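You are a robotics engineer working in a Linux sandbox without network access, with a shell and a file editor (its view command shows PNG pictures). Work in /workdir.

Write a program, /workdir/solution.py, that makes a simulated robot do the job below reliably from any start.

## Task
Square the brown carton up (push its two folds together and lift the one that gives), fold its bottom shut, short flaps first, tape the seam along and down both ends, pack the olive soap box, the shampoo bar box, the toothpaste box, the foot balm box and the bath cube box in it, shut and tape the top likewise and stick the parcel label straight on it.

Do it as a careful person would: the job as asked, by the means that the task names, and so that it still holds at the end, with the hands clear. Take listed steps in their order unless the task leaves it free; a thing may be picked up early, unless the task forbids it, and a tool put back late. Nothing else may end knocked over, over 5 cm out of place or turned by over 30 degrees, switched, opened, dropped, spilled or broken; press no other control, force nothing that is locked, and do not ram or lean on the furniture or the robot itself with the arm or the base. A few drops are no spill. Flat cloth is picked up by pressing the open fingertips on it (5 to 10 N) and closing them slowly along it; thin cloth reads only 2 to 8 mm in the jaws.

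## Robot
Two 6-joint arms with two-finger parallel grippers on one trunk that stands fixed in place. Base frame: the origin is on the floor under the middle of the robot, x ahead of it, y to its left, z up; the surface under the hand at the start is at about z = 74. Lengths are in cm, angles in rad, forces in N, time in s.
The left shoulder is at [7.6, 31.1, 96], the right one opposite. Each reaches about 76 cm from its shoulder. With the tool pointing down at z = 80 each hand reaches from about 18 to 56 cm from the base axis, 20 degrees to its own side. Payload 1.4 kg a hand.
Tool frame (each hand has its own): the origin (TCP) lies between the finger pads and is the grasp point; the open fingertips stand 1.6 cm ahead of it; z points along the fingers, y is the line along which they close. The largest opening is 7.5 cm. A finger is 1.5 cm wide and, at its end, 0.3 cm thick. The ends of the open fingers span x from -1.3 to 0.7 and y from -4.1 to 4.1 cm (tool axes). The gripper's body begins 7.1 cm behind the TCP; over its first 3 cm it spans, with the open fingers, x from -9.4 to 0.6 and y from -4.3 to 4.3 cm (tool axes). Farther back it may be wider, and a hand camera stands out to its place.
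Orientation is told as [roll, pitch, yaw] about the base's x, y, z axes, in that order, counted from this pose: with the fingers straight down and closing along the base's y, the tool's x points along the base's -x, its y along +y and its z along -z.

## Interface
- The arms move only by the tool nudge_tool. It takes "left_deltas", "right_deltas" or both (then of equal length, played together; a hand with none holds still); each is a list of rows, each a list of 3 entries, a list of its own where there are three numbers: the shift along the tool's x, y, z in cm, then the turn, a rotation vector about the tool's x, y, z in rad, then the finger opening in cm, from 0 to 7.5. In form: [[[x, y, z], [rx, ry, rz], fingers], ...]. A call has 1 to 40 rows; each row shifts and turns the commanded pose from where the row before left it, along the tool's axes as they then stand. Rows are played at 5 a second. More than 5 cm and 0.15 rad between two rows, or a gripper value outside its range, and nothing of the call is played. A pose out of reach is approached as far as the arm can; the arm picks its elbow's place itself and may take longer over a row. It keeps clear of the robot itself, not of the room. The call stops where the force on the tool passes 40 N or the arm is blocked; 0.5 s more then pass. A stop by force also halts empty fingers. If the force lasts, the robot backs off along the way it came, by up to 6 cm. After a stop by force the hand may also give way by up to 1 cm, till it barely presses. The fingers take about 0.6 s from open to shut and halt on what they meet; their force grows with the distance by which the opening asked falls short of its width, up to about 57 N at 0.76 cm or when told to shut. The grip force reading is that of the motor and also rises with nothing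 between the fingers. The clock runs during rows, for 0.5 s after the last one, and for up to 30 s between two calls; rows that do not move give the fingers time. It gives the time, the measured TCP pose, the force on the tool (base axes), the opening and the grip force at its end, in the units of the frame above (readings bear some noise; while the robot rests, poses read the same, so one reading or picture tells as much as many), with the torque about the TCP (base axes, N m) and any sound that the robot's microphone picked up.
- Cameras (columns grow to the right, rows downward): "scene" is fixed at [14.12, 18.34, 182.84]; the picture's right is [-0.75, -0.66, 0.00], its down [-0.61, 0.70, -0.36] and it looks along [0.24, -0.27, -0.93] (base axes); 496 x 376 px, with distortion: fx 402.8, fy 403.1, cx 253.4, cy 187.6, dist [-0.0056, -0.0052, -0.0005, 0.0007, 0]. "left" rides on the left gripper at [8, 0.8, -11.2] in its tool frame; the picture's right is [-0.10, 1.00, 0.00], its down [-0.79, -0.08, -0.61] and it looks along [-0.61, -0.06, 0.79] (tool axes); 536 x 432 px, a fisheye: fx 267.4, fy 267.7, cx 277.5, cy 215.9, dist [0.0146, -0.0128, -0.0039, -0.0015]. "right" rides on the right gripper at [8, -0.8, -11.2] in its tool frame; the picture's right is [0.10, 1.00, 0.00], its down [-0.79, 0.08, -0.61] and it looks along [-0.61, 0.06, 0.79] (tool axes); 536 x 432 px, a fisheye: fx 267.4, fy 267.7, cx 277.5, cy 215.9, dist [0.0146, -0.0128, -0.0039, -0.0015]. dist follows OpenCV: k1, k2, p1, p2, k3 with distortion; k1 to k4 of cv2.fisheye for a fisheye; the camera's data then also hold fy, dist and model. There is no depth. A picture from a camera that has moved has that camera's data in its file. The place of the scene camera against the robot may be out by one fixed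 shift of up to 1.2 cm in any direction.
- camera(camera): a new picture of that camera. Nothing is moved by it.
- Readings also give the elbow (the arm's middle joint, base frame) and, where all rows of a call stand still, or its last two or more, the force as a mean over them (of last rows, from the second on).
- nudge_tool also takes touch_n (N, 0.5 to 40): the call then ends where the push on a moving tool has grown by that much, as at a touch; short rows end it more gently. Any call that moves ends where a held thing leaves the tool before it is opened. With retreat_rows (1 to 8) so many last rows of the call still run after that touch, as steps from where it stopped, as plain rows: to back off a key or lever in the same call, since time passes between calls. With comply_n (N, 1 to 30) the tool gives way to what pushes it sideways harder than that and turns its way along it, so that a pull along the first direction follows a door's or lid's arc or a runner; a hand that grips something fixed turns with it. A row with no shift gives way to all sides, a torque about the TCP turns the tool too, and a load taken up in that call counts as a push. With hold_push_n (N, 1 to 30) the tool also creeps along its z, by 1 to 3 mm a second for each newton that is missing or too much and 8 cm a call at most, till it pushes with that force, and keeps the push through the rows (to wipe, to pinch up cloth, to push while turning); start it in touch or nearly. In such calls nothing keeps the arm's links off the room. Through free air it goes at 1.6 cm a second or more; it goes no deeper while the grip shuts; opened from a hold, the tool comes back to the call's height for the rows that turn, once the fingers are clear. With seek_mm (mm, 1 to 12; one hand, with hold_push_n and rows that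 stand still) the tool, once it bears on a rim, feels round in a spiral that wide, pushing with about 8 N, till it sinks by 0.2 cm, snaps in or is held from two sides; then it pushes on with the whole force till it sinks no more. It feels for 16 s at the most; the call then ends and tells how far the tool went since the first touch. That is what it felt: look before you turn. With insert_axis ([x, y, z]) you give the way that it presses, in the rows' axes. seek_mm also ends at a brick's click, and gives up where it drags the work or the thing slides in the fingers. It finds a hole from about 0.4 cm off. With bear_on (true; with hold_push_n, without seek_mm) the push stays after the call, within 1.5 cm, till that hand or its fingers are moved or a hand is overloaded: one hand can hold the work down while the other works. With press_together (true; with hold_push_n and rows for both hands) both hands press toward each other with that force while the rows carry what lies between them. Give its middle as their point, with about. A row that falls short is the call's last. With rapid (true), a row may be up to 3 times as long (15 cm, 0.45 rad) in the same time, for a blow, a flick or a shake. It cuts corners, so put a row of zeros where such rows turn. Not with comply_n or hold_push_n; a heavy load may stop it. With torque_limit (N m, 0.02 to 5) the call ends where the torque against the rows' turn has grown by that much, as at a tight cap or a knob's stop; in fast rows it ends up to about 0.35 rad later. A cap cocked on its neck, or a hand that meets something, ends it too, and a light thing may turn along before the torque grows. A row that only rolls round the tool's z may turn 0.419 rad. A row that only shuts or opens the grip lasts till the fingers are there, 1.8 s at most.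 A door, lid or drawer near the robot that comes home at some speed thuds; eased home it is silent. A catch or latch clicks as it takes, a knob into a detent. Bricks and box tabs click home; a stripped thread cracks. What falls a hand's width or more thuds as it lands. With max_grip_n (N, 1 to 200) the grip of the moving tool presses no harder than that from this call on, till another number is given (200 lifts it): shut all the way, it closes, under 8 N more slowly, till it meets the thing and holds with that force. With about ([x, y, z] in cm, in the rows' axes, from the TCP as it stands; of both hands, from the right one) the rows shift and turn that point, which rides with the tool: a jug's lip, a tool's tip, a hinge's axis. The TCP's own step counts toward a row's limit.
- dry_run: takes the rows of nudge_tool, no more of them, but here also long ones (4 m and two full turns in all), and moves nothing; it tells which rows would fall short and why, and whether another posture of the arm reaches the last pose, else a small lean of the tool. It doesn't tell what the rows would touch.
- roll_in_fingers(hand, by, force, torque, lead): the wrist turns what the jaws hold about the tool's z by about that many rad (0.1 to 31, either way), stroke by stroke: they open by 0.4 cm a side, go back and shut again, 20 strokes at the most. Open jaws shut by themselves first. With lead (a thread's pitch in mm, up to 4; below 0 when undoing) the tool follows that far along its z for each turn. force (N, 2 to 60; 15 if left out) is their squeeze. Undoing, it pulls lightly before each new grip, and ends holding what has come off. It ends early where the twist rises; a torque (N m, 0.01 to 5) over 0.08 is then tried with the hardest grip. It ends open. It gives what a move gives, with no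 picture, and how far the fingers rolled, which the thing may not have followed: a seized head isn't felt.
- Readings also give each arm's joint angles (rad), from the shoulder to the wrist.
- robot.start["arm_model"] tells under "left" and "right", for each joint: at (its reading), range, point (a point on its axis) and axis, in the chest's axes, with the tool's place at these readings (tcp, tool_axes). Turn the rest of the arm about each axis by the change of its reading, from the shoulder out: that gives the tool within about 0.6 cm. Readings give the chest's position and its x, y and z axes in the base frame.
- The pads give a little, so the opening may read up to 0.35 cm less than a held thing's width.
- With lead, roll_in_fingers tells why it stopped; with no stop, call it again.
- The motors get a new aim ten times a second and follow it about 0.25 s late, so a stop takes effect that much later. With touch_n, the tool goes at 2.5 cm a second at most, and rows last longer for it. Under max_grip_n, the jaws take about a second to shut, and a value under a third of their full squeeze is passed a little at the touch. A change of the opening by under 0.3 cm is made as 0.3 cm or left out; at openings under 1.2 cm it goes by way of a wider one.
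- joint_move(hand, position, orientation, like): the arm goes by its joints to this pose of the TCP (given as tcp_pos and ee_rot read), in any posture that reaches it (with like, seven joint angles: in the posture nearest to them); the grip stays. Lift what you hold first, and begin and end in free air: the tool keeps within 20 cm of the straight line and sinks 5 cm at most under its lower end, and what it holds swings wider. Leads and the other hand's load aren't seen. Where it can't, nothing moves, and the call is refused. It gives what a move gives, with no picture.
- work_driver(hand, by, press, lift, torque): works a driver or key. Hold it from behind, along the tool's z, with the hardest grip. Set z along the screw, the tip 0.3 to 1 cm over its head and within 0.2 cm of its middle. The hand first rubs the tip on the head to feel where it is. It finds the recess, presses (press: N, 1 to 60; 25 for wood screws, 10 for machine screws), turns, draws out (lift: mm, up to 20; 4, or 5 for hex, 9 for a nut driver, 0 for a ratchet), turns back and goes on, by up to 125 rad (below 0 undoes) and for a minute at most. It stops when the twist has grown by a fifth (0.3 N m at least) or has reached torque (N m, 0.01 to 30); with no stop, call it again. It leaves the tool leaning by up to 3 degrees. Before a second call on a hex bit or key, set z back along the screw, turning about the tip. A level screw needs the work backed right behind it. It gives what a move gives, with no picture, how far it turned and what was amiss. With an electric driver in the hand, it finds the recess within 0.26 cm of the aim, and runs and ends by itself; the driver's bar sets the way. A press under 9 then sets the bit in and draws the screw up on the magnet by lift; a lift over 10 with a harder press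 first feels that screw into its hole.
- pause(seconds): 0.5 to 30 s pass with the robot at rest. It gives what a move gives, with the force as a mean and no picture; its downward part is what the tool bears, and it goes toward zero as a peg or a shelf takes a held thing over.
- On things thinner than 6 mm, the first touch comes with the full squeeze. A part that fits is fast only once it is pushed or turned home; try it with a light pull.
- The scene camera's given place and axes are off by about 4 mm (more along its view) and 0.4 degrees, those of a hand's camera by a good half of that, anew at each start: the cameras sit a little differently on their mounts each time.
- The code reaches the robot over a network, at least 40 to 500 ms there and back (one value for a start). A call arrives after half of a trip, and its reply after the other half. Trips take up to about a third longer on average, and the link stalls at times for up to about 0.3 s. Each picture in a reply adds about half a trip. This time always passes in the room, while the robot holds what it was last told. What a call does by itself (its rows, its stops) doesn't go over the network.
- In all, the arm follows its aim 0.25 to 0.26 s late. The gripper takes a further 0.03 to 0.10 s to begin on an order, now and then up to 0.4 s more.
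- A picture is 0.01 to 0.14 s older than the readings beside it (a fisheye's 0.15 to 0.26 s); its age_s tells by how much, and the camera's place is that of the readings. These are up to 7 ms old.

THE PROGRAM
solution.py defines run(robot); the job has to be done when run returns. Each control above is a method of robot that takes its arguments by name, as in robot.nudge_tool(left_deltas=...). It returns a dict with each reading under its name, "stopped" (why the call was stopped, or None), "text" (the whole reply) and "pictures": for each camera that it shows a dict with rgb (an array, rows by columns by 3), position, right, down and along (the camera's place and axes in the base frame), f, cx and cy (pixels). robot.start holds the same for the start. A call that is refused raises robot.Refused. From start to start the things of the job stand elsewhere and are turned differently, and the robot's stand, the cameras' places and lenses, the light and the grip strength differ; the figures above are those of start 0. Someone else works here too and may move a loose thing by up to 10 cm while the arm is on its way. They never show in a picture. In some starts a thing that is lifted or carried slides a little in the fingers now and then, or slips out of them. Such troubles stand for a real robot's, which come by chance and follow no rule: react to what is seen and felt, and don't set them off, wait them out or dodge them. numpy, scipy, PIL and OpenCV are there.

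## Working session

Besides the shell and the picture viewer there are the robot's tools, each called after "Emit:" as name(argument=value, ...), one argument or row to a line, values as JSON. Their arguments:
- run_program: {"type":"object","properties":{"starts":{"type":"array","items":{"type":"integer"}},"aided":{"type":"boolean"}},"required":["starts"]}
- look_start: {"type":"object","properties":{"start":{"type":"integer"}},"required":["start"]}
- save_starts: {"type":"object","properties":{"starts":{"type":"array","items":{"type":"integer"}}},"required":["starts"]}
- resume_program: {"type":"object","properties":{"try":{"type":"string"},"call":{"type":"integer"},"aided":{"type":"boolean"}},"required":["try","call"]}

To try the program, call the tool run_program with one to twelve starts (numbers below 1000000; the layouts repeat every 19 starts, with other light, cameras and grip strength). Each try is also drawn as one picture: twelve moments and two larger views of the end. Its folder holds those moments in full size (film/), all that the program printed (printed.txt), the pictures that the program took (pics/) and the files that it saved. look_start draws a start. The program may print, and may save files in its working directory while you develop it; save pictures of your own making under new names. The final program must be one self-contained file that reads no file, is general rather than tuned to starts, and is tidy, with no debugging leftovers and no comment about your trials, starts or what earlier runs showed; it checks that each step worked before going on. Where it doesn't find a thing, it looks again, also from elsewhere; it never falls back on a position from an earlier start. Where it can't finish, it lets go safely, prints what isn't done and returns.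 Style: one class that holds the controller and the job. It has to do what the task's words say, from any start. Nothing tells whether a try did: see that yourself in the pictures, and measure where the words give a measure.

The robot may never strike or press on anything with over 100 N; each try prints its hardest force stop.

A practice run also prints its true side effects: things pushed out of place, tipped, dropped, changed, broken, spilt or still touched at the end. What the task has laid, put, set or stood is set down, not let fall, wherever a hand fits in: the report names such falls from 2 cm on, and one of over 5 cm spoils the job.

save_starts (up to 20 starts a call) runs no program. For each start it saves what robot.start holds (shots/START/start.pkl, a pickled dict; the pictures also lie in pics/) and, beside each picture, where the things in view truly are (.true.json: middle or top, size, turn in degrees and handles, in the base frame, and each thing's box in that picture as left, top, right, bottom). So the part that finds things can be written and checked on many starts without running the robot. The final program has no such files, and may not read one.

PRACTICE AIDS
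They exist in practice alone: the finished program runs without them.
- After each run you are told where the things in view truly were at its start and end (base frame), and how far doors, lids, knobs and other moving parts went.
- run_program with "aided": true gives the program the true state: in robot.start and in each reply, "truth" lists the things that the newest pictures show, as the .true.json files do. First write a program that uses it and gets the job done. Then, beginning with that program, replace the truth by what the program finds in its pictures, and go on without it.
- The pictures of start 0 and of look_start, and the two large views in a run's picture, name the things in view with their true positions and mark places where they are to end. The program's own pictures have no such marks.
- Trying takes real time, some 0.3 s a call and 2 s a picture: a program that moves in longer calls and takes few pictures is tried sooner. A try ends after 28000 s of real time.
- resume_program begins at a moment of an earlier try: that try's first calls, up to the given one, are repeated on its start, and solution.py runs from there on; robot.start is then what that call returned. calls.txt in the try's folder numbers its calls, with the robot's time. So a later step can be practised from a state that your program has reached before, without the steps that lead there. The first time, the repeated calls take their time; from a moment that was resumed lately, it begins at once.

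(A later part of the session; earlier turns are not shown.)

```bash
cd /workdir; cat src/a_head.py src/c_motion.py
```

```text
"""Makes up a flat carton, tapes its bottom, packs five boxes, tapes its top and labels it."""
import contextlib
import functools
import itertools
import re
from collections import namedtuple

import cv2
import numpy as np
from scipy import ndimage
from scipy.optimize import least_squares, minimize
from scipy.spatial.transform import Rotation

# ---- the robot (cm, N, rad; angles whose names end in _deg or that go to `turned` are degrees) ----
UP = np.array([0.0, 0.0, 1.0])
AHEAD = np.array([1.0, 0.0, 0.0])
SIDE = {"left": 1.0, "right": -1.0}
OTHER = {"left": "right", "right": "left"}
TOOL_DOWN = np.diag([-1.0, 1.0, -1.0])
LIMITS = np.array([[-2.58, 3.01], [-1.53, 2.05], [0.04, 3.05], [-1.53, 1.53], [0.04, 3.10], [-2.05, 2.05]])
STIFFNESS = np.array([80.0, 80.0, 80.0, 10.0, 10.0, 10.0]) * 100  # N cm / rad
MOST_LEAD = 11.0  # how far a command may lie beyond the tool before the arm counts as blocked
PARKED = np.array([-1.25, -0.1, 1.5, 1.35, 1.57, 0.0])
WORKING = np.array([0.0, 0.5, 1.7, 0.8, 1.57, 0.0])
SHOULDERS = {hand: np.array([6.0, 30.0 * side, 96.0]) for hand, side in SIDE.items()}
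TIP = np.array([-0.25, 0.0, 1.6])  # between the fingertips, tool axes
CAMERA = np.array([8.0, 0.0, -11.2])
TABLE = 74.0

# An arm: which side it is on, its shoulder, its true less its read joint angles, and how far its camera sits from
# its given place (tool axes).
Arm = namedtuple("Arm", "side shoulder offsets eye")
AS_READ = {hand: Arm(side, SHOULDERS[hand], np.zeros(6), np.zeros(3)) for hand, side in SIDE.items()}
# A tool pose with the finger opening, and the force that the tool is to put on things at its point `at`.
Aim = namedtuple("Aim", "p R gap push at", defaults=(None,) * 5)
Block = namedtuple("Block", "centre R half")
Load = namedtuple("Load", "balls centre weight")
# The carton: the middle of its walls; axes along its length, its width and up to the flaps that are next to be shut;
# the angle between its walls; whether the other end is shut; how far the next flaps are bent in, side by side.
Tube = namedtuple("Tube", "centre R shear shut flaps")
PLATE = Block(np.array([5.0, 0.0, 83.5]), np.eye(3), np.array([10.5, 40.5, 5.5]))  # on which the arms stand

# The postures (spin, forward, sideways) in which a hand's camera looks at the flat carton, where, and from how far.
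SIGHTINGS = ((180, 0, 0, 0, 0, 28), (120, 0, -25, 5, 6, 25), (90, 15, 0, -4, -4, 30), (90, 45, 25, 6, 0, 26),
             (150, 30, 25, 8, -4, 26), (180, -15, 0, 6, 10, 24), (210, 30, -25, 8, 12, 26), (270, 45, -25, 3, -3, 27),
             (270, 15, 0, -5, 6, 30), (240, 0, 25, 0, 0, 26), (180, 15, 0, 12, 20, 32))

# ---- the things ----
LONG, WIDE, FLAP, CARD = 11.5, 8.0, 8.0, 0.35  # the carton's half length and half width inside, a flap, the card
HINGE = (4.7, 5.1)  # the creases of the short and the long flaps, from the middle of the walls
CARTON = ("carton", "walls", "short flaps", "long flaps")
BOXES = {"olive soap box": (8.2, 5.4, 3.0), "shampoo bar box": (5.8, 5.6, 3.0), "toothpaste box": (12.5, 3.6, 3.0),
         "foot balm box": (5.2, 5.0, 3.6), "bath cube box": (8.5, 4.6, 3.2)}
# Where the boxes go, in this order: how far toward the carton's left end, on which side of its middle, the inner
# edge's distance from that, how far the box leans when it is let go, and on how high a box it lies.
PLACES = {"shampoo bar box": (-7.3, 1, 1.0, 24, 0), "foot balm box": (-7.5, -1, 0.7, 14, 0),
          "olive soap box": (0.7, 1, 1.1, 22, 0), "bath cube box": (0.6, -1, 0.7, 12, 0),
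          "toothpaste box": (-3.5, 1, 1.6, 12, 3.0)}
GUN_GRIP = np.array([-5.6, -1.66, -0.3])  # in the gun's axes: x to its nose, y to its roll, z off its side plate
GUN_ROLLER = np.array([14.15, -4.8, 0.0])
GUN_BALLS = np.array([(x, -1.66, 0, 1.8) for x in (-14, -11.5, -9)] + [(14.15, -4.8, z, 1.2) for z in (-1.7, 0, 1.7)]
                     + [(3.7 + 2.6 * np.cos(a), 1.05 + 2.6 * np.sin(a), 0, 2.8) for a in np.arange(6) * np.pi / 3]
                     + [(10.5, -3.3, z, 1.6) for z in (-1.4, 1.4)])
# Where the carton lies or stands, and its yaw: to be squared up, for its short flaps, for the tape, to be packed.
SITES = {"flat": (44.5, -11.0, -101), "fold": (41.0, -4.0, -90), "tape": (40.5, -7.0, -31), "pack": (40.0, 0.0, -41)}
LABEL = (11.4, 7.6, 0.02)


class Trouble(Exception):
    """A step that could not be done."""


class NoWay(Trouble):
    """A step for which the arms have no posture; nothing has been moved."""


def unit(v):
    v = np.asarray(v, float)
    return v / np.linalg.norm(v, axis=-1, keepdims=True)


def turned(axis, degrees):
    return cv2.Rodrigues(unit(axis) * np.radians(degrees))[0]


def rotvec(R):
    return Rotation.from_matrix(R).as_rotvec()


def heading(degrees):
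    return np.array([np.cos(np.radians(degrees)), np.sin(np.radians(degrees)), 0.0])


def bearing(v):
    return float(np.degrees(np.arctan2(v[1], v[0])))


def wrapped(degrees, period=360.0):
    return (degrees + period / 2) % period - period / 2


def frame(z, x):
    """Axes with this z, and x as near the given one as can be."""
    z = unit(z)
    x = unit(np.asarray(x, float) - np.dot(x, z) * z)
    return np.column_stack([x, np.cross(z, x), z])


def leaning(toward, degrees, x):
    """Axes of a tool that points down, but by so many degrees toward a level direction."""
    return frame(unit(toward) * np.sin(np.radians(degrees)) - UP * np.cos(np.radians(degrees)), x)


def tilted(spin, forward, sideways, ahead=AHEAD):
    """Axes of a tool with its x spun from a level direction, that points so far along it and to the left of it."""
    down = frame(-UP, turned(UP, spin) @ ahead)
    return turned(ahead, sideways) @ turned(np.cross(ahead, UP), forward) @ down


def blended(a, b, t):
    return a @ cv2.Rodrigues(rotvec(a.T @ b) * t)[0]


def graded(values, best=0.0, per=np.inf):
    """Values to choose from, each with a cost that grows away from the best."""
    return [(abs(value - best) / per, value) for value in values]


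def choices(*lists):
    return sorted(((sum(cost for cost, _ in pick), tuple(value for _, value in pick))
                   for pick in itertools.product(*lists)), key=lambda choice: choice[0])


FLAP_POSTURES = choices(graded(range(90, 271, 15), 180, 300), graded(range(0, 51, 10), 40, 50),
                        graded(range(-45, 46, 15), 0, 60))


def fingertip(point, R, gap=None, push=None, at=TIP):
    """The aim that puts the tool's point `at` on `point`."""
    return Aim(np.asarray(point, float) - R @ at, R, gap, push, at)


def dot(a, b):
    return np.sum(a * b, axis=-1)


def inverse_kinematics(arm, p, R):
    """Joint angles for tool poses, and how far they are from any limit (below zero: out of reach)."""
    s, x, z = arm.side, R[..., 0], R[..., 2]
    w = p - 4.4 * x - 16.62 * z - arm.shoulder
    swing = np.arctan2(w[..., 1], w[..., 0])
    out = np.stack([np.cos(swing), np.sin(swing), 0 * swing], -1)
    pitch = (np.arctan2(dot(z, out), z[..., 2]) + np.pi / 2) % (2 * np.pi) - np.pi / 2
    r = dot(w, out) - 2.0 - 7.4 * np.sin(pitch)
    h = w[..., 2] - 7.4 * np.cos(pitch)
    upper, fore, crank = 26.4, np.hypot(6.0, 24.5), np.arctan2(6.0, 24.5)
    span = np.hypot(r, h)
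    bend = np.arccos(np.clip((span ** 2 - upper ** 2 - fore ** 2) / (2 * upper * fore), -1, 1))
    shoulder = np.arctan2(r, h) - np.arctan2(fore * np.sin(bend), upper + fore * np.cos(bend))
    across = np.cos(pitch)[..., None] * out - np.sin(pitch)[..., None] * UP
    q = np.stack([-s * swing, shoulder, bend + crank, pitch - shoulder - bend - crank,
                  np.arccos(np.clip(-s * dot(z, np.cross(UP, out)), -1, 1)),
                  -s * np.arctan2(dot(np.cross(across, x), z), dot(across, x))], -1) - arm.offsets
    stretch = np.minimum((upper + fore - span) / 10, 0.64 * (q[..., 2] - crank) * np.abs(q[..., 2] - crank))
    stops = np.minimum(q - LIMITS[:, 0], LIMITS[:, 1] - q).min(-1)
    return q, np.minimum.reduce([stops, stretch, np.sin(q[..., 4]) - 0.12])


def chain(arm, q):
    """Points and axes of the six joints, and the tool's pose, for joint angles."""
    s, q = arm.side, (q + arm.offsets)[..., None]
    swing = -s * q[..., 0, :]
    out = np.concatenate([np.cos(swing), np.sin(swing), 0 * swing], -1)
    side = np.cross(UP, out)

    def along(angle):
        return np.sin(angle) * out + np.cos(angle) * UP

    fore = q[..., 1, :] + q[..., 2, :]
    pitch = fore + q[..., 3, :]
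    base = arm.shoulder + 0 * out
    shoulder = base + 2 * out
    elbow = shoulder + 26.4 * along(q[..., 1, :])
    knuckle = elbow + 24.5 * along(fore) - 6 * along(fore + np.pi / 2)
    wrist = knuckle + 7.4 * along(pitch)
    across = along(pitch + np.pi / 2)
    z = -s * np.cos(q[..., 4, :]) * side + np.sin(q[..., 4, :]) * along(pitch)
    x = np.cos(q[..., 5, :]) * across - s * np.sin(q[..., 5, :]) * np.cross(z, across)
    points = np.stack([base, shoulder, elbow, knuckle, wrist, wrist], -2)
    axes = np.stack([-s * UP + 0 * out, side, side, side, -s * across, -s * z], -2)
    return points, axes, wrist + 4.4 * x + 16.62 * z, np.stack([x, np.cross(z, x), z], -1)


def joint_torques(arm, q, point, force):
    points, axes = chain(arm, q)[:2]
    return np.cross(axes, point - points) @ force


def hand_balls(gap):
    """The gripper with its camera as balls (x, y, z, radius) in tool axes."""
    balls = [(-4.4, 0, z, 3.0) for z in (-11.5, -14.5, -17.5)]
    balls += [(x, y, -8.0, 1.6) for x in (-7.9, -5.6, -3.2, -0.9) for y in (-3.3, -1.1, 1.1, 3.3)]
    balls += [(9.0, 0, -11.7, 1.8), (6.5, 0, -12.5, 1.2), (4.0, 0, -13.0, 1.5), (1.2, 0, -13.5, 1.9)]
    for z, back, thick in ((1.3, -1.1, 0.4), (0.2, -1.9, 0.7), (-1.0, -3.0, 1.0), (-2.4, -4.3, 1.5),
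                           (-4.0, -5.9, 2.3), (-5.6, -8.6, 3.0)):
        r = thick / 2
        for x in np.linspace(back + r, 0.6 - r, 2 if z > 0 else 3):
            balls += [(x, side * (gap / 2 + r), z, r) for side in (-1, 1)]
    return np.array(balls)


def arm_balls(arm, q, tool):
    """Centres and radii of balls that cover an arm and what is given in its tool axes."""
    points, axes, p, R = chain(arm, q)
    shoulder, elbow, knuckle, wrist = (points[..., k, :] for k in (1, 2, 3, 4))
    outward = arm.side * axes[..., 4, :]
    crank = np.cross(unit(knuckle - elbow), axes[..., 2, :])
    links = [(shoulder + (elbow - shoulder) * t, 4.5) for t in (0.4, 0.6, 0.8, 1.0)]
    links += [(elbow + (knuckle - elbow) * t + crank * 5 * (1 - t), 4.0) for t in (0.15, 0.35, 0.55, 0.7, 0.85, 1.0)]
    links += [(wrist, 3.7), (wrist + 4.0 * outward, 3.9), (wrist + 7.0 * outward, 3.9)]
    centres = np.concatenate([np.stack([c for c, _ in links], -2),
                              p[..., None, :] + tool[:, :3] @ np.swapaxes(R, -1, -2)], -2)
    return centres, np.concatenate([[r for _, r in links], tool[:, 3]])


def block_distance(block, points):
    beyond = np.abs((points - block.centre) @ block.R) - block.half
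    return np.linalg.norm(np.maximum(beyond, 0), axis=-1) + np.minimum(beyond.max(-1), 0)


def side_of(tube, k):
    """The middle of a wall's upper crease, and the way out of the wall. Sides 0 and 2 are the carton's ends."""
    slant = heading(tube.shear)
    sign = 1 if k < 2 else -1
    out = sign * (np.array([0.0, 1.0, 0.0]) if k % 2 else np.cross(slant, UP))
    middle = sign * (WIDE * slant if k % 2 else LONG * AHEAD) + out * CARD / 2
    return tube.centre + tube.R @ (middle + HINGE[k % 2] * UP), tube.R @ out


def flap_of(tube, k, bent=None, end=1):
    """A flap at the upper end (1) or the lower one (-1)."""
    crease, out = side_of(tube, k)
    axis = end * tube.R[:, 2]
    R = turned(np.cross(out, axis), tube.flaps[k] if bent is None else bent) @ frame(axis, out)
    crease = crease + (1 - end) * HINGE[k % 2] * axis
    return Block(crease + R[:, 2] * FLAP / 2, R, np.array([CARD / 2, (WIDE, LONG)[k % 2] - CARD, FLAP / 2]))


def panels(tube):
    """The four walls, the four lower flaps and the four upper ones."""
    walls = [Block(crease - HINGE[k % 2] * tube.R[:, 2], frame(tube.R[:, 2], out),
                   np.array([CARD / 2, (WIDE, LONG)[k % 2], HINGE[k % 2]]))
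             for k, (crease, out) in enumerate(side_of(tube, k) for k in range(4))]
    return walls + [flap_of(tube, k, 90 * tube.shut, -1) for k in range(4)] + [flap_of(tube, k) for k in range(4)]


def corners(blocks):
    signs = np.array(list(itertools.product((-1, 1), repeat=3)))
    return np.vstack([block.centre + (signs * block.half) @ block.R.T for block in blocks])


def on_table(tube, lift=0.0):
    return tube._replace(centre=tube.centre + (TABLE + lift - corners(panels(tube))[:, 2].min()) * UP)


def tumbled(tube):
    """The other ways in which a carton can rest when it has rolled over its long edges."""
    ways = [on_table(tube._replace(R=turned(tube.R[:, 0], angle) @ tube.R)) for angle in (90, 180, 270)]
    return [way for way in ways if tube.shut or way.R[2, 2] > -0.5]


def part_shut(tube):
    """A standing carton with its upper flaps at each stage of being shut."""
    first, second = (bent if 50 < bent < 105 else 90 for bent in tube.flaps[::2])
    stages = [(0, 0, 0, 0), (first, 0, second, 0), (90, 50, 90, 0), (90, 0, 90, 50), (90, 50, 90, 50), (90, 90, 90, 90)]
    return [on_table(tube._replace(flaps=flaps)) for flaps in stages]


def outline(blocks, step=2.0):
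    """Points along all edges of these blocks."""
    points = []
    for block in blocks:
        for axis in range(3):
            line = np.linspace(-1, 1, int(2 * block.half[axis] / step) + 2)
            grid = np.meshgrid(*(line if k == axis else (-1, 1) for k in range(3)))
            points.append(block.centre + (np.stack(grid, -1).reshape(-1, 3) * block.half) @ block.R.T)
    return np.vstack(points)


class CartonPacker:
    """The controller of the two arms, and the job."""

    def __init__(self, robot):
        self.robot = robot
        self.last = robot.start
        self.random = np.random.default_rng(1)
        self.held, self.carrying = dict.fromkeys(SIDE), dict.fromkeys(SIDE)
        self.arms = dict(AS_READ)
        self.aim, self.sent = {}, {}
        for hand in SIDE:
            self.take_up(hand, float(self.last[hand + "_finger_gap"]))
        self.blocks = {"robot": [Block(np.array([0.0, 0.0, 80.0]), np.eye(3), np.array([16.0, 40.0, 10.0])),
                                 Block(np.array([-7.0, 0.0, 140.0]), np.eye(3), np.array([5.0, 5.0, 50.0]))]}
        self.carton = self.table = self.spots = self.gun_home = None
        self.poses, self.sizes, self.parked, self.packed = {}, dict(BOXES), dict.fromkeys(SIDE, PARKED), []
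        self.tries = 0

    # ---------------------------------------------------------------- moving the arms

    def read_joints(self, hand):
        R = Rotation.from_euler("xyz", self.last[hand + "_ee_rot"]).as_matrix() @ TOOL_DOWN
        return inverse_kinematics(AS_READ[hand], np.array(self.last[hand + "_tcp_pos"], float), R)[0]

    def pose(self, hand):
        """The tool's pose, as far as it is known."""
< truncated lines 316-356 >
... full[-1]
            full.append(Aim(before.p if aim.p is None else np.asarray(aim.p, float),
                            before.R if aim.R is None else aim.R,
                            before.gap if aim.gap is None else aim.gap,
                            np.zeros(3) if aim.push is None else np.asarray(aim.push, float),
                            before.at if aim.at is None else aim.at))
        return full

    @staticmethod
    def between(a, b, t):
        R = blended(a.R, b.R, t)
        point = (1 - t) * (a.p + a.R @ b.at) + t * (b.p + b.R @ b.at)
        return Aim(point - R @ b.at, R, b.gap, (1 - t) * a.push + t * b.push, b.at)

    def move(self, left=None, right=None, step=3.0, turn=0.11, rest=0, **options):
        """Takes one hand or both through their aims, leg by leg together."""
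        paths = {hand: self.completed(hand, path) for hand, path in (("left", left), ("right", right))
                 if path is not None}
        legs = max(len(path) for path in paths.values()) - 1
        counts = np.ones(legs, int)
        for hand, path in paths.items():
            path += [path[-1]] * (legs + 1 - len(path))
            poses = [self.sent[hand]] + [self.command(hand, aim) for aim in path[1:]]
            for k, (a, b) in enumerate(zip(poses, poses[1:])):
                size = max(np.linalg.norm(b[0] - a[0]) / step, np.linalg.norm(rotvec(a[1].T @ b[1])) / turn)
                counts[k] = max(counts[k], int(np.ceil(size - 1e-6)))
        rows = {}
        for hand, path in paths.items():
            aims = [self.between(a, b, (k + 1) / n) for a, b, n in zip(path, path[1:], counts) for k in range(n)]
            rows[hand] = [(aim, self.command(hand, aim)) for aim in aims + [aims[-1]] * rest]
            if min(self.reach(hand, *zip(*(pose for _, pose in rows[hand]))), self.solved(hand, aims)[1].min()) < -0.005:
                raise Trouble(f"the {hand} arm does not reach far enough")
        for first in range(0, int(counts.sum()) + rest, 40):
            if self.play({hand: r[first:first + 40] for hand, r in rows.items()}, options):
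                return False
        return True

    def play(self, rows, options):
        """One call of the robot. Tells whether it ended early."""
        deltas = {}
        for hand, steps in rows.items():
            p, R = self.sent[hand]
            deltas[hand + "_deltas"] = []
            for aim, (next_p, next_R) in steps:
                shift, twist = R.T @ (next_p - p), rotvec(R.T @ next_R)
                shift *= min(1.0, 4.95 / max(np.linalg.norm(shift), 1e-9))
                twist *= min(1.0, 0.149 / max(np.linalg.norm(twist), 1e-9))
                deltas[hand + "_deltas"].append([shift.tolist(), twist.tolist(), min(float(aim.gap), 7.5)])
                p, R = p + R @ shift, R @ Rotation.from_rotvec(twist).as_matrix()
            self.aim[hand], self.sent[hand] = steps[-1][0], (p, R)
        self.last = self.robot.nudge_tool(**deltas, **options)
        short = "out of reach" in self.last["text"]
        if short or self.last["stopped"]:
            for hand in rows:
                self.take_up(hand, self.aim[hand].gap)
        if short:
            raise Trouble("a move fell short: " + re.search(r".*out of reach.*", self.last["text"]).group())
        for hand in rows:
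            if self.carrying[hand] and f"({hand} hand): the held thing left" in (self.last["stopped"] or ""):
                name, self.held[hand], self.carrying[hand] = self.carrying[hand][0], None, None
                self.take_up(hand, self.aim[hand].gap)
                raise Trouble(f"the {name} has slipped out of the fingers")
        return bool(self.last["stopped"])

    def wait(self, seconds):
        self.last = self.robot.pause(seconds=seconds)

    def fingers(self, hand, gap, rest=3, **options):
        self.move(**{hand: self.aim[hand]._replace(gap=gap)}, rest=rest, **options)

    def shifted(self, hand, by, gap=None):
        """The present aim, shifted and without its push."""
        return Aim(self.aim[hand].p + by, self.aim[hand].R, gap)

    # ---------------------------------------------------------------- keeping clear of things

    def tool_balls(self, hand, gap=None):
        load = self.held[hand]
        if load:
            return np.vstack([hand_balls(self.opening(hand)), load.balls])
        return hand_balls(self.aim[hand].gap if gap is None else gap)

    @contextlib.contextmanager
    def unloaded(self, hand):
        """For planning how to set down what a hand holds."""
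        load, self.held[hand] = self.held[hand], None
        try:
            yield
        finally:
            self.held[hand] = load

    def solved(self, hand, aims):
        """The joint angles for these aims, and how far they are from any limit."""
        return inverse_kinematics(self.arms[hand], np.array([aim.p for aim in aims]), np.array([aim.R for aim in aims]))

    @staticmethod
    def reach(hand, places, axes):
        """How far from any limit these commands keep."""
        return inverse_kinematics(AS_READ[hand], np.array(places), np.array(axes))[1].min()

    def joints(self, hand):
        return self.solved(hand, [self.aim[hand]])[0][0]

    def arms_apart(self, hand, q, other_q, gap=None, other_gap=None):
        mine, my_radii = arm_balls(self.arms[hand], q, self.tool_balls(hand, gap))
        its, its_radii = arm_balls(self.arms[OTHER[hand]], other_q, self.tool_balls(OTHER[hand], other_gap))
        squares = (dot(mine, mine)[..., :, None] + dot(its, its)[..., None, :]
                   - 2 * mine @ np.swapaxes(its, -1, -2))
        return (np.sqrt(np.maximum(squares, 0)) - my_radii[:, None] - its_radii).min((-1, -2)) - 1.5

    def clearance(self, hand, q, gap=None, ignore=()):
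        """The least distance of the arm at these joint angles from the table, the things and the robot."""
        centres, radii = arm_balls(self.arms[hand], q, self.tool_balls(hand, gap))
        distance = np.full(centres.shape[:-1], 99.0) if "table" in ignore else centres[..., 2] - TABLE
        for name, blocks in self.blocks.items():
            if name not in ignore:
                for block in blocks:
                    distance = np.minimum(distance, block_distance(block, centres))
        least = (distance - radii).min(-1)
        own = np.linalg.norm(centres[..., 13:, None, :] - centres[..., None, :8, :], axis=-1)
        least = np.minimum(least, (own - radii[13:, None] - radii[:8]).min((-1, -2)) + 1.0)
        if "arm" not in ignore:
            least = np.minimum(least, self.arms_apart(hand, q, self.joints(OTHER[hand]), gap))
        return least

    def rate(self, hand, aims, ignore=(), gap=None):
        """How well the arm reaches all these aims (rad), and how clear it keeps there (cm)."""
        q, margins = self.solved(hand, aims)
        reach = margins.min()
        if len(q) > 1 and np.abs(np.diff(q[:, 3:], axis=0)).max() > 2.0:
            reach = -1.0
        if reach < 0.02:
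            return reach, -99.0
        if any(aim.push is not None for aim in aims):
            reach = min(reach, self.reach(hand, *zip(*(self.command(hand, aim) for aim in aims))))
        return reach, self.clearance(hand, q, aims[0].gap if gap is None else gap, ignore).min()

    def ranked(self, hand, plan, options, ignore=(), need=0.3, enough=2.5, count=1):
        """The options whose aims, as `plan` gives them, cost least, are well reached and keep clear."""
        found = []
        for cost, option in options:
            if len(found) == count and -cost <= found[-1][0]:
                break
            aims = plan(hand, *option)
            reach, clear = self.rate(hand, aims, ignore)
            if reach > 0.03 and clear >= need:
                found.append((-cost - 4 * max(0.25 - reach, 0) - 0.5 * max(enough - clear, 0), option, aims))
                found = sorted(found, key=lambda f: -f[0])[:count]
        return found

    def choose(self, hands, plan, options, what, **rules):
        """The best hand and option."""
        found = [(score, hand, option) for hand in hands
                 for score, option, _ in self.ranked(hand, plan, options, **rules)]
        if not found:
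            raise NoWay(f"there is no way to {what}")
        print("   choose", what, re.sub(r"np.float64.([-0-9]+(.[0-9]{1,2})?)[0-9]*.", r"\1", str(found)))  #dbg
        return max(found, key=lambda f: f[0])[1:]

    def choose_pair(self, plan, options, what, ignore=(), count=12, **rules):
        """An option for each hand, such that the arms keep apart while they go through them together."""
        options = options if isinstance(options, dict) else dict.fromkeys(SIDE, options)
        found = {hand: [(score, option, self.solved(hand, aims)[0], aims[0].gap) for score, option, aims in
                        self.ranked(hand, plan, options[hand], (*ignore, "arm"), count=count, **rules)] for hand in SIDE}
        best, best_score = None, -np.inf
        for left, right in itertools.product(found["left"], found["right"]):
            if left[0] + right[0] > best_score:
                apart = self.arms_apart("left", left[2], right[2], left[3], right[3]).min()
                score = left[0] + right[0] - 0.5 * max(2.0 - apart, 0)
                if apart > 0 and score > best_score:
                    best, best_score = {"left": left[1], "right": right[1]}, score
        if not best:
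            raise NoWay(f"there is no way to {what}")
        print("   pair", what, round(best_score, 2), best, [F(self.rate(h, plan(h, *best[h]), (*ignore, "arm")), 2) for h in SIDE])  #dbg
        return best

    def route(self, hand, goal, gap, ignore):
        """Joint angles of a free way from where the arm is to the goal."""
        start = self.joints(hand)
        at_ends = self.clearance(hand, np.array([start, goal]), gap, ignore)

        def line(a, b):
            return np.linspace(a, b, int(np.abs(b - a).max() / 0.04) + 2)

        def spare(q):
            off = np.abs(q[:, None] - np.array([start, goal])).max(-1)
            return self.clearance(hand, q, gap, ignore) - np.minimum(3.0, (at_ends - 0.3 + 4 * off).min(-1))

        def free(a, b):
            return spare(line(a, b)).min() >= 0

        straight = line(start, goal)
        arch = np.abs(np.sin(np.linspace(0, np.pi, len(straight))))[:, None] ** 0.6 * [0, -1, 0, 0, 0, 0]
        ways = [way for way in (straight + rise * min(len(straight) / 15, 1) * arch for rise in (0, 0.14, 0.3))
                if spare(way).min() >= 0 and way[:, 1].min() > LIMITS[1, 0]]
        if ways:
            return max(ways, key=lambda way: np.minimum(spare(way), 4.0).mean())
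        usual = np.array([[-1.6, -0.9, 0.3, -9, 0.3, -9], [1.3, 1.2, 2.4, 9, 2.8, 9], start, goal])
        low = np.maximum(LIMITS[:, 0] + 0.05, usual.min(0))
        high = np.minimum(LIMITS[:, 1] - 0.05, usual.max(0) + 0.15)
        trees = [[(start, None)], [(goal, None)]]
        for k in range(1500):
            tree, facing = trees[k % 2], trees[1 - k % 2]
            target = self.random.uniform(low, high)
            if k % 4 < 2:
                near = tree[self.random.integers(len(tree))][0]
                target = np.clip(near + self.random.normal([0, -0.25, -0.1, 0.1, 0, 0], 0.25), low, high)
            parent = min(tree, key=lambda node: np.linalg.norm(node[0] - target))
            q = parent[0] + (target - parent[0]) * min(1.0, 0.7 / np.linalg.norm(target - parent[0]))
            if not free(parent[0], q):
                continue
            tree.append((q, parent))
            across = min(facing, key=lambda node: np.linalg.norm(node[0] - q))
            if free(q, across[0]):
                halves = []
                for node in (tree[-1], across)[::1 if k % 2 == 0 else -1]:
                    halves.append([])
                    while node:
                        halves[-1].append(node[0])
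                        node = node[1]
                way = np.vstack([line(a, b)[:-1] for a, b in itertools.pairwise(halves[0][::-1] + halves[1])] + [goal])
                for _ in range(30):
                    a, b = sorted(self.random.integers(len(way), size=2))
                    if b > a + 2 and free(way[a], way[b]):
                        way = np.vstack([way[:a], line(way[a], way[b]), way[b + 1:]])
                return way
        raise Trouble(f"the {hand} arm finds no free way")

    def paced(self, hand, way, count=None):
        """So many joint angles along a way that the tool goes evenly, a row each."""
        p, R = chain(self.arms[hand], way)[2:]
        turns = np.linalg.norm(rotvec(np.swapaxes(R[:-1], 1, 2) @ R[1:]), axis=1)
        sizes = np.maximum.reduce([np.linalg.norm(np.diff(p, axis=0), axis=1) / 3.8, turns / 0.125,
                                   np.abs(np.diff(way, axis=0)).max(1) / 0.2])
        gone = np.concatenate([[0], np.cumsum(sizes + 1e-6)])
        marks = np.linspace(0, gone[-1], (count or int(gone[-1]) + 1) + 1)[1:]
        return np.column_stack([np.interp(marks, gone, angles) for angles in way.T])

    def travel(self, left=None, right=None, ignore=(), rest=0):
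        """Takes one hand or both through free air to their aims."""
        aims = {hand: self.completed(hand, aim)[-1] for hand, aim in (("left", left), ("right", right))
                if aim is not None}
        goals = {}
        for hand, aim in aims.items():
            goals[hand], margin = inverse_kinematics(self.arms[hand], aim.p, aim.R)
            if margin < 0:
                raise Trouble(f"the {hand} arm does not reach far enough")
        gaps = {hand: max(aim.gap, self.aim[hand].gap) for hand, aim in aims.items()}
        both = len(aims) == 2
        ways = {hand: self.route(hand, goals[hand], gaps[hand], tuple(ignore) + ("arm",) * both) for hand in aims}
        count = max(len(self.paced(hand, way)) for hand, way in ways.items())
        ways = {hand: self.paced(hand, way, count) for hand, way in ways.items()}
        if both:
            apart = self.arms_apart("left", ways["left"], ways["right"])
            if apart.min() < min(3.0, apart[0] - 0.3, apart[-1] - 0.3):
                order = sorted(aims, key=lambda h: -self.arms_apart(h, goals[h], self.joints(OTHER[h])))
                for hand in order:
                    self.travel(**{hand: aims[hand]}, ignore=ignore, rest=rest)
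                return
        paths = {hand: [Aim(p, R, aims[hand].gap, None, np.zeros(3)) for p, R in zip(*chain(self.arms[hand], way)[2:])]
                 for hand, way in ways.items()}
        if not self.move(**paths, step=4.9, turn=0.148, rest=rest):
            raise Trouble("an arm met something on its way")

    def is_parked(self, hand):
        return np.abs(self.joints(hand) - self.parked[hand]).max() < 0.1

    def park(self, *hands):
        away = [hand for hand in hands or SIDE if not self.is_parked(hand)]
        if away:
            self.travel(**{hand: Aim(*chain(self.arms[hand], self.parked[hand])[2:]) for hand in away})
```

```bash
cd /workdir; cat src/d_see.py
```

```text
    # ---------------------------------------------------------------- seeing

    def look(self, camera):
        """A new picture, with the camera where it is known to be."""
        picture = self.robot.camera(camera=camera)["pictures"][camera]
        balls = []
        for hand in SIDE:
            tool = self.tool_balls(hand, self.opening(hand))
            centres, radii = arm_balls(self.arms[hand], self.read_joints(hand),
                                       tool[tool[:, 0] < 1] if hand == camera else tool)
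            balls.append(np.column_stack([centres, radii + (0.25 if hand == camera else 1.5)]))
        view = developed(picture, np.vstack(balls))
        if camera == "scene":
            return view
        (read_p, read_R), (p, R) = chain(AS_READ[camera], self.read_joints(camera))[2:], self.pose(camera)
        return view._replace(position=p + R @ ((view.position - read_p) @ read_R + self.arms[camera].eye),
                             R=R @ read_R.T @ view.R)

    def screens(self, *but):
        """What may hide a thing or be taken for it."""
        but += CARTON if "flat" in but or "label" in but else ()
        names = ("feeder", "leaflet", "gun", "toothpaste box", "walls", "short flaps", "long flaps")
        return [PLATE] + [block for name in names if name not in but for block in self.blocks.get(name, ())]

    def set_pose(self, name, pose):
        self.poses[name] = np.array(pose, float)
        if name == "flat":
            u = heading(pose[2])
            self.note(on_table(Tube(np.array([*pose[:2], 0.0]), np.column_stack([u, UP, np.cross(u, UP)]), 2.0, False,
                                    (0, 0, 0, 0))))
        else:
            self.blocks[name] = moved(bulk_of(name, self.sizes.get(name)), *pose)

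    def refine(self, name, view, pose, wide=1.0, size=None):
        """Fits a thing's edges to a picture, from this pose on. Tells whether they lie on edges there."""
        size = size or self.sizes.get(name)
        parts = [("white", [SHEET])] if name == "leaflet" else looks_of(name, size)
        colours, blocks = zip(*((colour, block) for colour, blocks in parts for block in blocks))
        screens = self.screens(name)
        values, rise = [*pose, 0.0], 0.6 if view.lens[3] else 0.01
        for spread in ((0.5 * wide, 0.5 * wide, 5, rise), (0.25 * wide, 0.25 * wide, 3, rise / 2)):
            fit = fit_edges(lambda v: (view, moved(blocks, *v)), colours, values, spread, screens, rounds=3)
            values, pose, support = fit.values, fit.values[:3], fit.support
        self.dbg_found(name, view, F(values[3]), support, pose)  #dbg
        shown = min(in_sight(view, outline(moved(blocks, *pose)), [PLATE]).mean() for _, blocks in parts)
        if support < (0.4 if name == "leaflet" else 0.65) or shown < 0.25:
            return False
        if name in self.poses and name not in ("gun", "feeder"):
            period = 90 if size and size[0] < size[1] + 0.5 else 180
            pose[2] = self.poses[name][2] + wrapped(pose[2] - self.poses[name][2], period)
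        self.sizes[name] = size
        self.set_pose(name, pose)
        return True

    def find(self, name, view, near=None, reach=16):
        """Looks for a thing on the table in a picture, all over or near a place. Tells whether it is there."""
        screens, found = self.screens(name), []
        yaws = {"gun": range(-120, 91, 10), "feeder": range(-90, 91, 10), "leaflet": range(-70, 71, 5),
                "flat": range(-175, 0, 5)}.get(name, range(0, 180, 10))
        askew = {"leaflet": 22, "feeder": 75}.get(name, 180)
        middle, reach = ((45, -10), 64) if near is None else (near, reach)
        for k, size in enumerate(stances(name)[:3 if self.tries else 1]):
            parts = looks_of(name, size)
            score, *pose = search(view, parts, np.array(middle, float), reach, yaws, screens, askew)
            if np.hypot(*np.subtract(pose[:2], middle)) > 2:
                score, *pose = search(view, parts, np.array(pose[:2]), 5, yaws, screens, askew)
            if name in self.poses:
                unturned = search(view, parts, np.array(pose[:2]), 5, [self.poses[name][2]], screens, askew)
                score, *pose = unturned if unturned[0] > score - 0.04 else (score, *pose)
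            found.append((score - 0.04 * (k > 0), pose, size))
        self.score = max(found)[0]; self.scores = [f[0] for f in found]  #dbg
        least = {"leaflet": 0.15, "gun": 0.55}.get(name, 0.42 if name in BOXES and not view.lens[3] else 0.28)
        return any(score > least and self.refine(name, view, pose, 4.0 if name == "leaflet" else 1.0, size)
                   for score, pose, size in sorted(found, reverse=True))

    def confirm(self, name, camera):
        """Takes a last look at a thing before the hand goes for it."""
        before, view = self.poses[name], self.look(camera)
        doubtful = self.tries and name in BOXES
        if not (doubtful and self.find(name, view, before[:2], 12) or self.refine(name, view, before, 1.6)
                or self.find(name, view, before[:2], 12)):
            raise Trouble(f"the {name} is not where it was")
        if np.linalg.norm((self.poses[name] - before) * [1, 1, 0.1]) > 4:
            raise Trouble(f"the {name} has been moved")

    def locate(self, name, view=None):
        """Finds a thing with the scene camera, or else with the hands' cameras."""
        if view is None:
            self.park()
            view = self.look("scene")
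        if name in self.poses and self.find(name, view, self.poses[name][:2], 12) or self.find(name, view):
            return
        spots = [(38, -55), (55, -48), (20, -55), (60, -30), (42, -10), (24, 5), (62, 0), (28, 28), (55, 25), (42, 45)]
        likely = self.poses.get(name, (42, 25) if name in BOXES else (44, -48))[:2]
        for spot in sorted([likely, *spots], key=lambda spot: np.hypot(*np.subtract(spot, likely))):
            hand = "left" if spot[1] > 0 else "right"
            if self.look_at(hand, np.array([*spot, TABLE]), 34) and self.find(name, self.look(hand), spot, 22):
                return
        raise Trouble(f"the {name} is not to be seen")

    def look_at(self, hand, target, far, like=(180, 10, 0), face=UP):
        """Brings a hand's camera to look at a point on a face of something, in a posture like the given one.
        Tells whether there is a way to."""
        sight = heading(25 if face[2] else 39) @ [[0, 0, 1], [-1, 0, 0], [0, 0, 0]]

        def axes(*posture):
            return tilted(*posture, unit((target - SHOULDERS[hand]) * [1, 1, 0]))

        def plan(_, *posture):
            return [fingertip(target - far * axes(*posture) @ sight, axes(*posture), 7.5, None, CAMERA)]

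        options = choices(graded(range(0, 360, 30), like[0], 100), graded(range(-30, 61, 15), like[1], 60),
                          graded(range(-50, 51, 25), like[2], 80))
        options = [(cost, posture) for cost, posture in options if -axes(*posture) @ sight @ face > 0.3 + 0.2 * face[2]]
        found = self.ranked(hand, plan, options, need=2.0, enough=4.0)
        if found:
            self.travel(**{hand: found[0][2][0]}, rest=2)
        return bool(found)

    def choose_parking(self):
        """Chooses for each arm the posture at rest in which it hides least of the table from the scene camera."""
        view = self.look("scene")
        grid = np.array([(x, y, TABLE + 5) for x in range(20, 75, 5) for y in range(-60, 46, 5)])

        def worth(hand, q):
            centres, radii = arm_balls(self.arms[hand], q, hand_balls(7.5))
            return in_sight(view._replace(balls=np.column_stack([centres, radii + 2.5])), grid).sum() + 3 * q[0]

        for hand in SIDE:
            postures = [np.array([swing, *PARKED[1:]]) for swing in (PARKED[0], -1.6, -1.95, -2.3)]
            self.parked[hand] = max(postures, key=functools.partial(worth, hand))

    def survey(self):
        """Finds all things, and how the arms and the scene camera are out."""
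        self.choose_parking()
        self.park()
        view = self.look("scene")
        names = ("leaflet", "feeder", "gun", "flat", *BOXES)
        missing = [name for name in names if not self.find(name, view)]
        if "flat" in missing:
            self.locate("flat", view)
        for hand in SIDE:
            self.calibrate(hand, [name for name in names if name not in missing and name != "leaflet"])
            self.park(hand)
        view = self.look("scene")
        for name in names[1:]:
            self.locate(name, view)
        beyond = self.poses["gun"][:2] + 22 * unit(self.poses["gun"][:2] - self.poses["flat"][:2])
        self.table = table_outline(view, [pose[:2] for pose in (*self.poses.values(), beyond)],
                                   self.poses.get("leaflet", [None])[-1])
        grid = np.array([(x, y, TABLE + 1.5) for x in range(22, 63, 3) for y in range(-5, 56, 3)])
        self.spots = grid[in_sight(view, grid, [PLATE])]

    def calibrate(self, hand, names):
        """Looks at the things in several postures, and works out how the arm differs from its readings."""
        parts = [(colour, block) for name in names if name != "flat" for colour, blocks in looks_of(name)
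                 for block in moved(blocks, *self.poses[name])] + [("card", block) for block in panels(self.carton)]
        colours, blocks = zip(*parts)
        side, sightings, errors = SIDE[hand], [], np.zeros(12)

        def arm_with(values):
            """The arm for errors that are counted in their usual sizes. Its tool is near to where it is read."""
            offsets = np.radians([0, 0.4, 0.6, 0, 0, 0] + values[:6] * [0.8, 0.6, 0.6, 3.5, 1.7, 1.7])
            astray = chain(AS_READ[hand], WORKING + offsets)[2] - chain(AS_READ[hand], WORKING)[2]
            return Arm(side, SHOULDERS[hand] - astray + values[6:9] * [0.9, 1.0, 0.3], offsets, 0.25 * values[9:])

        def misses(values):
            arm, (q, seen_p, seen_R, weights) = arm_with(values), map(np.array, zip(*sightings))
            p, R = chain(arm, q)[2:]
            off = np.hstack([p + R @ arm.eye - seen_p, np.degrees(rotvec(R @ np.swapaxes(seen_R, 1, 2)))])
            off = np.einsum("nij,nj->ni", weights, off)
            return np.append(values, off / (1 + dot(off, off)[:, None] / 16) ** 0.4)

        middle = np.array([*self.carton.centre[:2], TABLE]) + [0, 6 * side, 0]
        for *like, x, y, far in SIGHTINGS:
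            if not self.look_at(hand, middle + [x, side * y, 0], far, like):
                continue
            view, (p, R) = self.look(hand), self.pose(hand)
            p = p + R @ self.arms[hand].eye

            def model(values):
                twist, tcp = cv2.Rodrigues(np.radians(values[3:]))[0], p + values[:3]
                balls = np.column_stack([tcp + (view.balls[:, :3] - p) @ twist.T, view.balls[:, 3]])
                return view._replace(position=tcp + twist @ (view.position - p), R=twist @ view.R, balls=balls), blocks

            fit = fit_edges(model, colours, np.zeros(6), [1.0] * 3 + [3.5] * 3, [PLATE], folds=0.3, rounds=7)
            print("   calibrate", hand, F(fit.values), F(fit.support, 2), fit.count)  #dbg
            if fit.support > 0.6 and fit.count > 80:
                spread = fit.covariance + np.diag([0.12] * 3 + [0.25] * 3) ** 2
                sightings.append((self.read_joints(hand), p + fit.values[:3],
                                  cv2.Rodrigues(np.radians(fit.values[3:]))[0] @ R, np.linalg.inv(np.linalg.cholesky(spread))))
                errors, q = least_squares(misses, errors).x, self.joints(hand)
                self.arms[hand] = arm_with(errors)
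                self.aim[hand] = Aim(*chain(self.arms[hand], q)[2:], self.aim[hand].gap, np.zeros(3), TIP)
        if len(sightings) < 4:
            raise Trouble(f"the {hand} hand's camera does not show the things as they are expected")
        print("   offsets", F(errors), "misses", F(np.linalg.norm(misses(errors)[12:].reshape(-1, 6), axis=1)))  #dbg

    def carton_evidence(self):
        """A new picture of the scene camera, what may hide the carton in it, and where it shows the carton."""
        view, screens = self.look("scene"), self.screens(*CARTON, "toothpaste box")
        boxes = [block for name in BOXES for block in self.blocks.get(name, ())]
        return view, screens, card_evidence(view, screens + boxes)

    def approach(self, **aims):
        """Takes hands to the carton, and makes sure that it is still there."""
        self.travel(**aims)
        view, _, evidence = self.carton_evidence()
        here, (best, tube) = match_carton(view, evidence, self.carton, 1.5)[0], match_carton(view, evidence, self.carton, 12)
        print("      still", F([best / max(here, 1), np.linalg.norm(tube.centre - self.carton.centre)], 2))  #dbg
        if best > 1.15 * here and np.linalg.norm(tube.centre - self.carton.centre) > 3:
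            raise Trouble("the carton has been moved")

    def see_carton(self, *others):
        """Finds the carton about where it is taken to be or farther off, as it is taken to be or in another shape.
        Its flaps show too poorly from above to be judged by the picture. Gives the picture."""
        self.park()
        view, screens, evidence = self.carton_evidence()
        found, expected = [], self.carton
        for turns, reach, doubt in ((range(-12, 13, 4), 6, 0.0), (range(-90, 90, 6), 25, 0.03)):
            for shape in (expected, *others):
                tube, support = self.fit_carton(view, evidence, screens, shape, turns, reach)
                agreement = self.carton_agrees(view, evidence, tube)
                odd = max(shape.flaps) < 30 and not self.top_agrees(view, tube)
                unlikely = 0.02 * (shape is not expected) + 0.12 * (shape.R[:2, 2] @ expected.R[:2, 2] < -0.5)
                found.append((agreement + 0.25 * support - doubt - unlikely - 0.2 * odd, agreement, support, tube))
            score, agreement, support, tube = max(found, key=lambda f: f[0])
            if agreement > 0.88 and support > 0.6 and score > 1.02:
                break
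        self.dbg_carton(view, expected, tube, support, agreement, [f[0] for f in found])  #dbg
        if agreement < 0.8:
            raise Trouble("the carton is not in a shape that can be made out")
        self.note(on_table(tube._replace(flaps=expected.flaps)))
        return view

    @staticmethod
    def carton_agrees(view, evidence, tube):
        """The share of the carton's picture, as seen or as modelled, in which the two agree."""
        mask = shadow_of(view, panels(tube)) > 0
        regions = ndimage.label(ndimage.binary_opening(evidence > 0.1))[0]
        seen = np.isin(regions, regions[mask]) & (regions > 0)
        hull = cv2.fillConvexPoly(np.uint8(mask), cv2.convexHull(np.int32(project(view, corners(panels(tube))))), 1)
        seen &= mask | (hull == 0)
        mask &= evidence != 0
        return (mask & seen).sum() / max((mask | seen).sum(), 1)

    @staticmethod
    def top_agrees(view, tube):
        """Whether the carton's top shows what it should: a plain wall, the taped bottom or the way in."""
        blocks, upright = panels(tube), round(tube.R[2, 2])
        middle = tube.centre if upright else max(blocks[:4], key=lambda wall: wall.centre[2]).centre
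        along, aside = np.meshgrid(np.arange(-8, 8.1), np.arange(-4, 4.1))
        pixels = project(view, [*middle[:2], corners(blocks)[:, 2].max()] + along[..., None] * tube.R[:, 0]
                         + aside[..., None] * np.cross(UP, tube.R[:, 0]))
        tan, light = sampled(view.tint @ unit(TINTS["tape"]), pixels), sampled(view.light, pixels)
        tape, card = (tan > 0.62) & (light > -0.7), (tan > 0.2) & (light > -0.38)
        print('      top', upright, F([np.mean(tape | card), tape.mean()], 2))  #dbg
        shown = 1 if np.mean(tape | card) < 0.7 else -1 if tape.mean() > 0.15 else 0
        return shown == upright

    @staticmethod
    def fit_carton(view, evidence, screens, shape, turns, reach):
        """The best fit of the carton, turned by any of these angles and shifted by up to `reach`, and its support."""
        def changed(tube, x=0.0, y=0.0, turn=0.0, shear=0.0, *bends):
            return on_table(tube._replace(centre=tube.centre + [x, y, 0], R=turned(UP, turn) @ tube.R, shear=tube.shear + shear,
                                          flaps=tuple(np.add(tube.flaps, bends or 0))))

        loose = not shape.shut and max(shape.flaps) < 60
        shears = [s for s in range(-24, 25, 8) if 0 < shape.shear + s < 140] if loose else [0]
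        _, tube = max((match_carton(view, evidence, changed(shape, 0, 0, turn, shear), reach)
                       for turn in turns for shear in shears), key=lambda found: found[0])
        for scale in (1.0, 0.5):
            spread = scale * np.array([0.6, 0.6, 3.0, 5.0 if loose else 2.5 - 2.4 * tube.shut, *[12.0] * 4])
            fit = fit_edges(lambda v: (view, panels(changed(tube, *v))), ["card"] * 12, np.zeros(8), spread, screens, rounds=3)
            tube = changed(tube, *fit.values)
        return tube, fit.support
```

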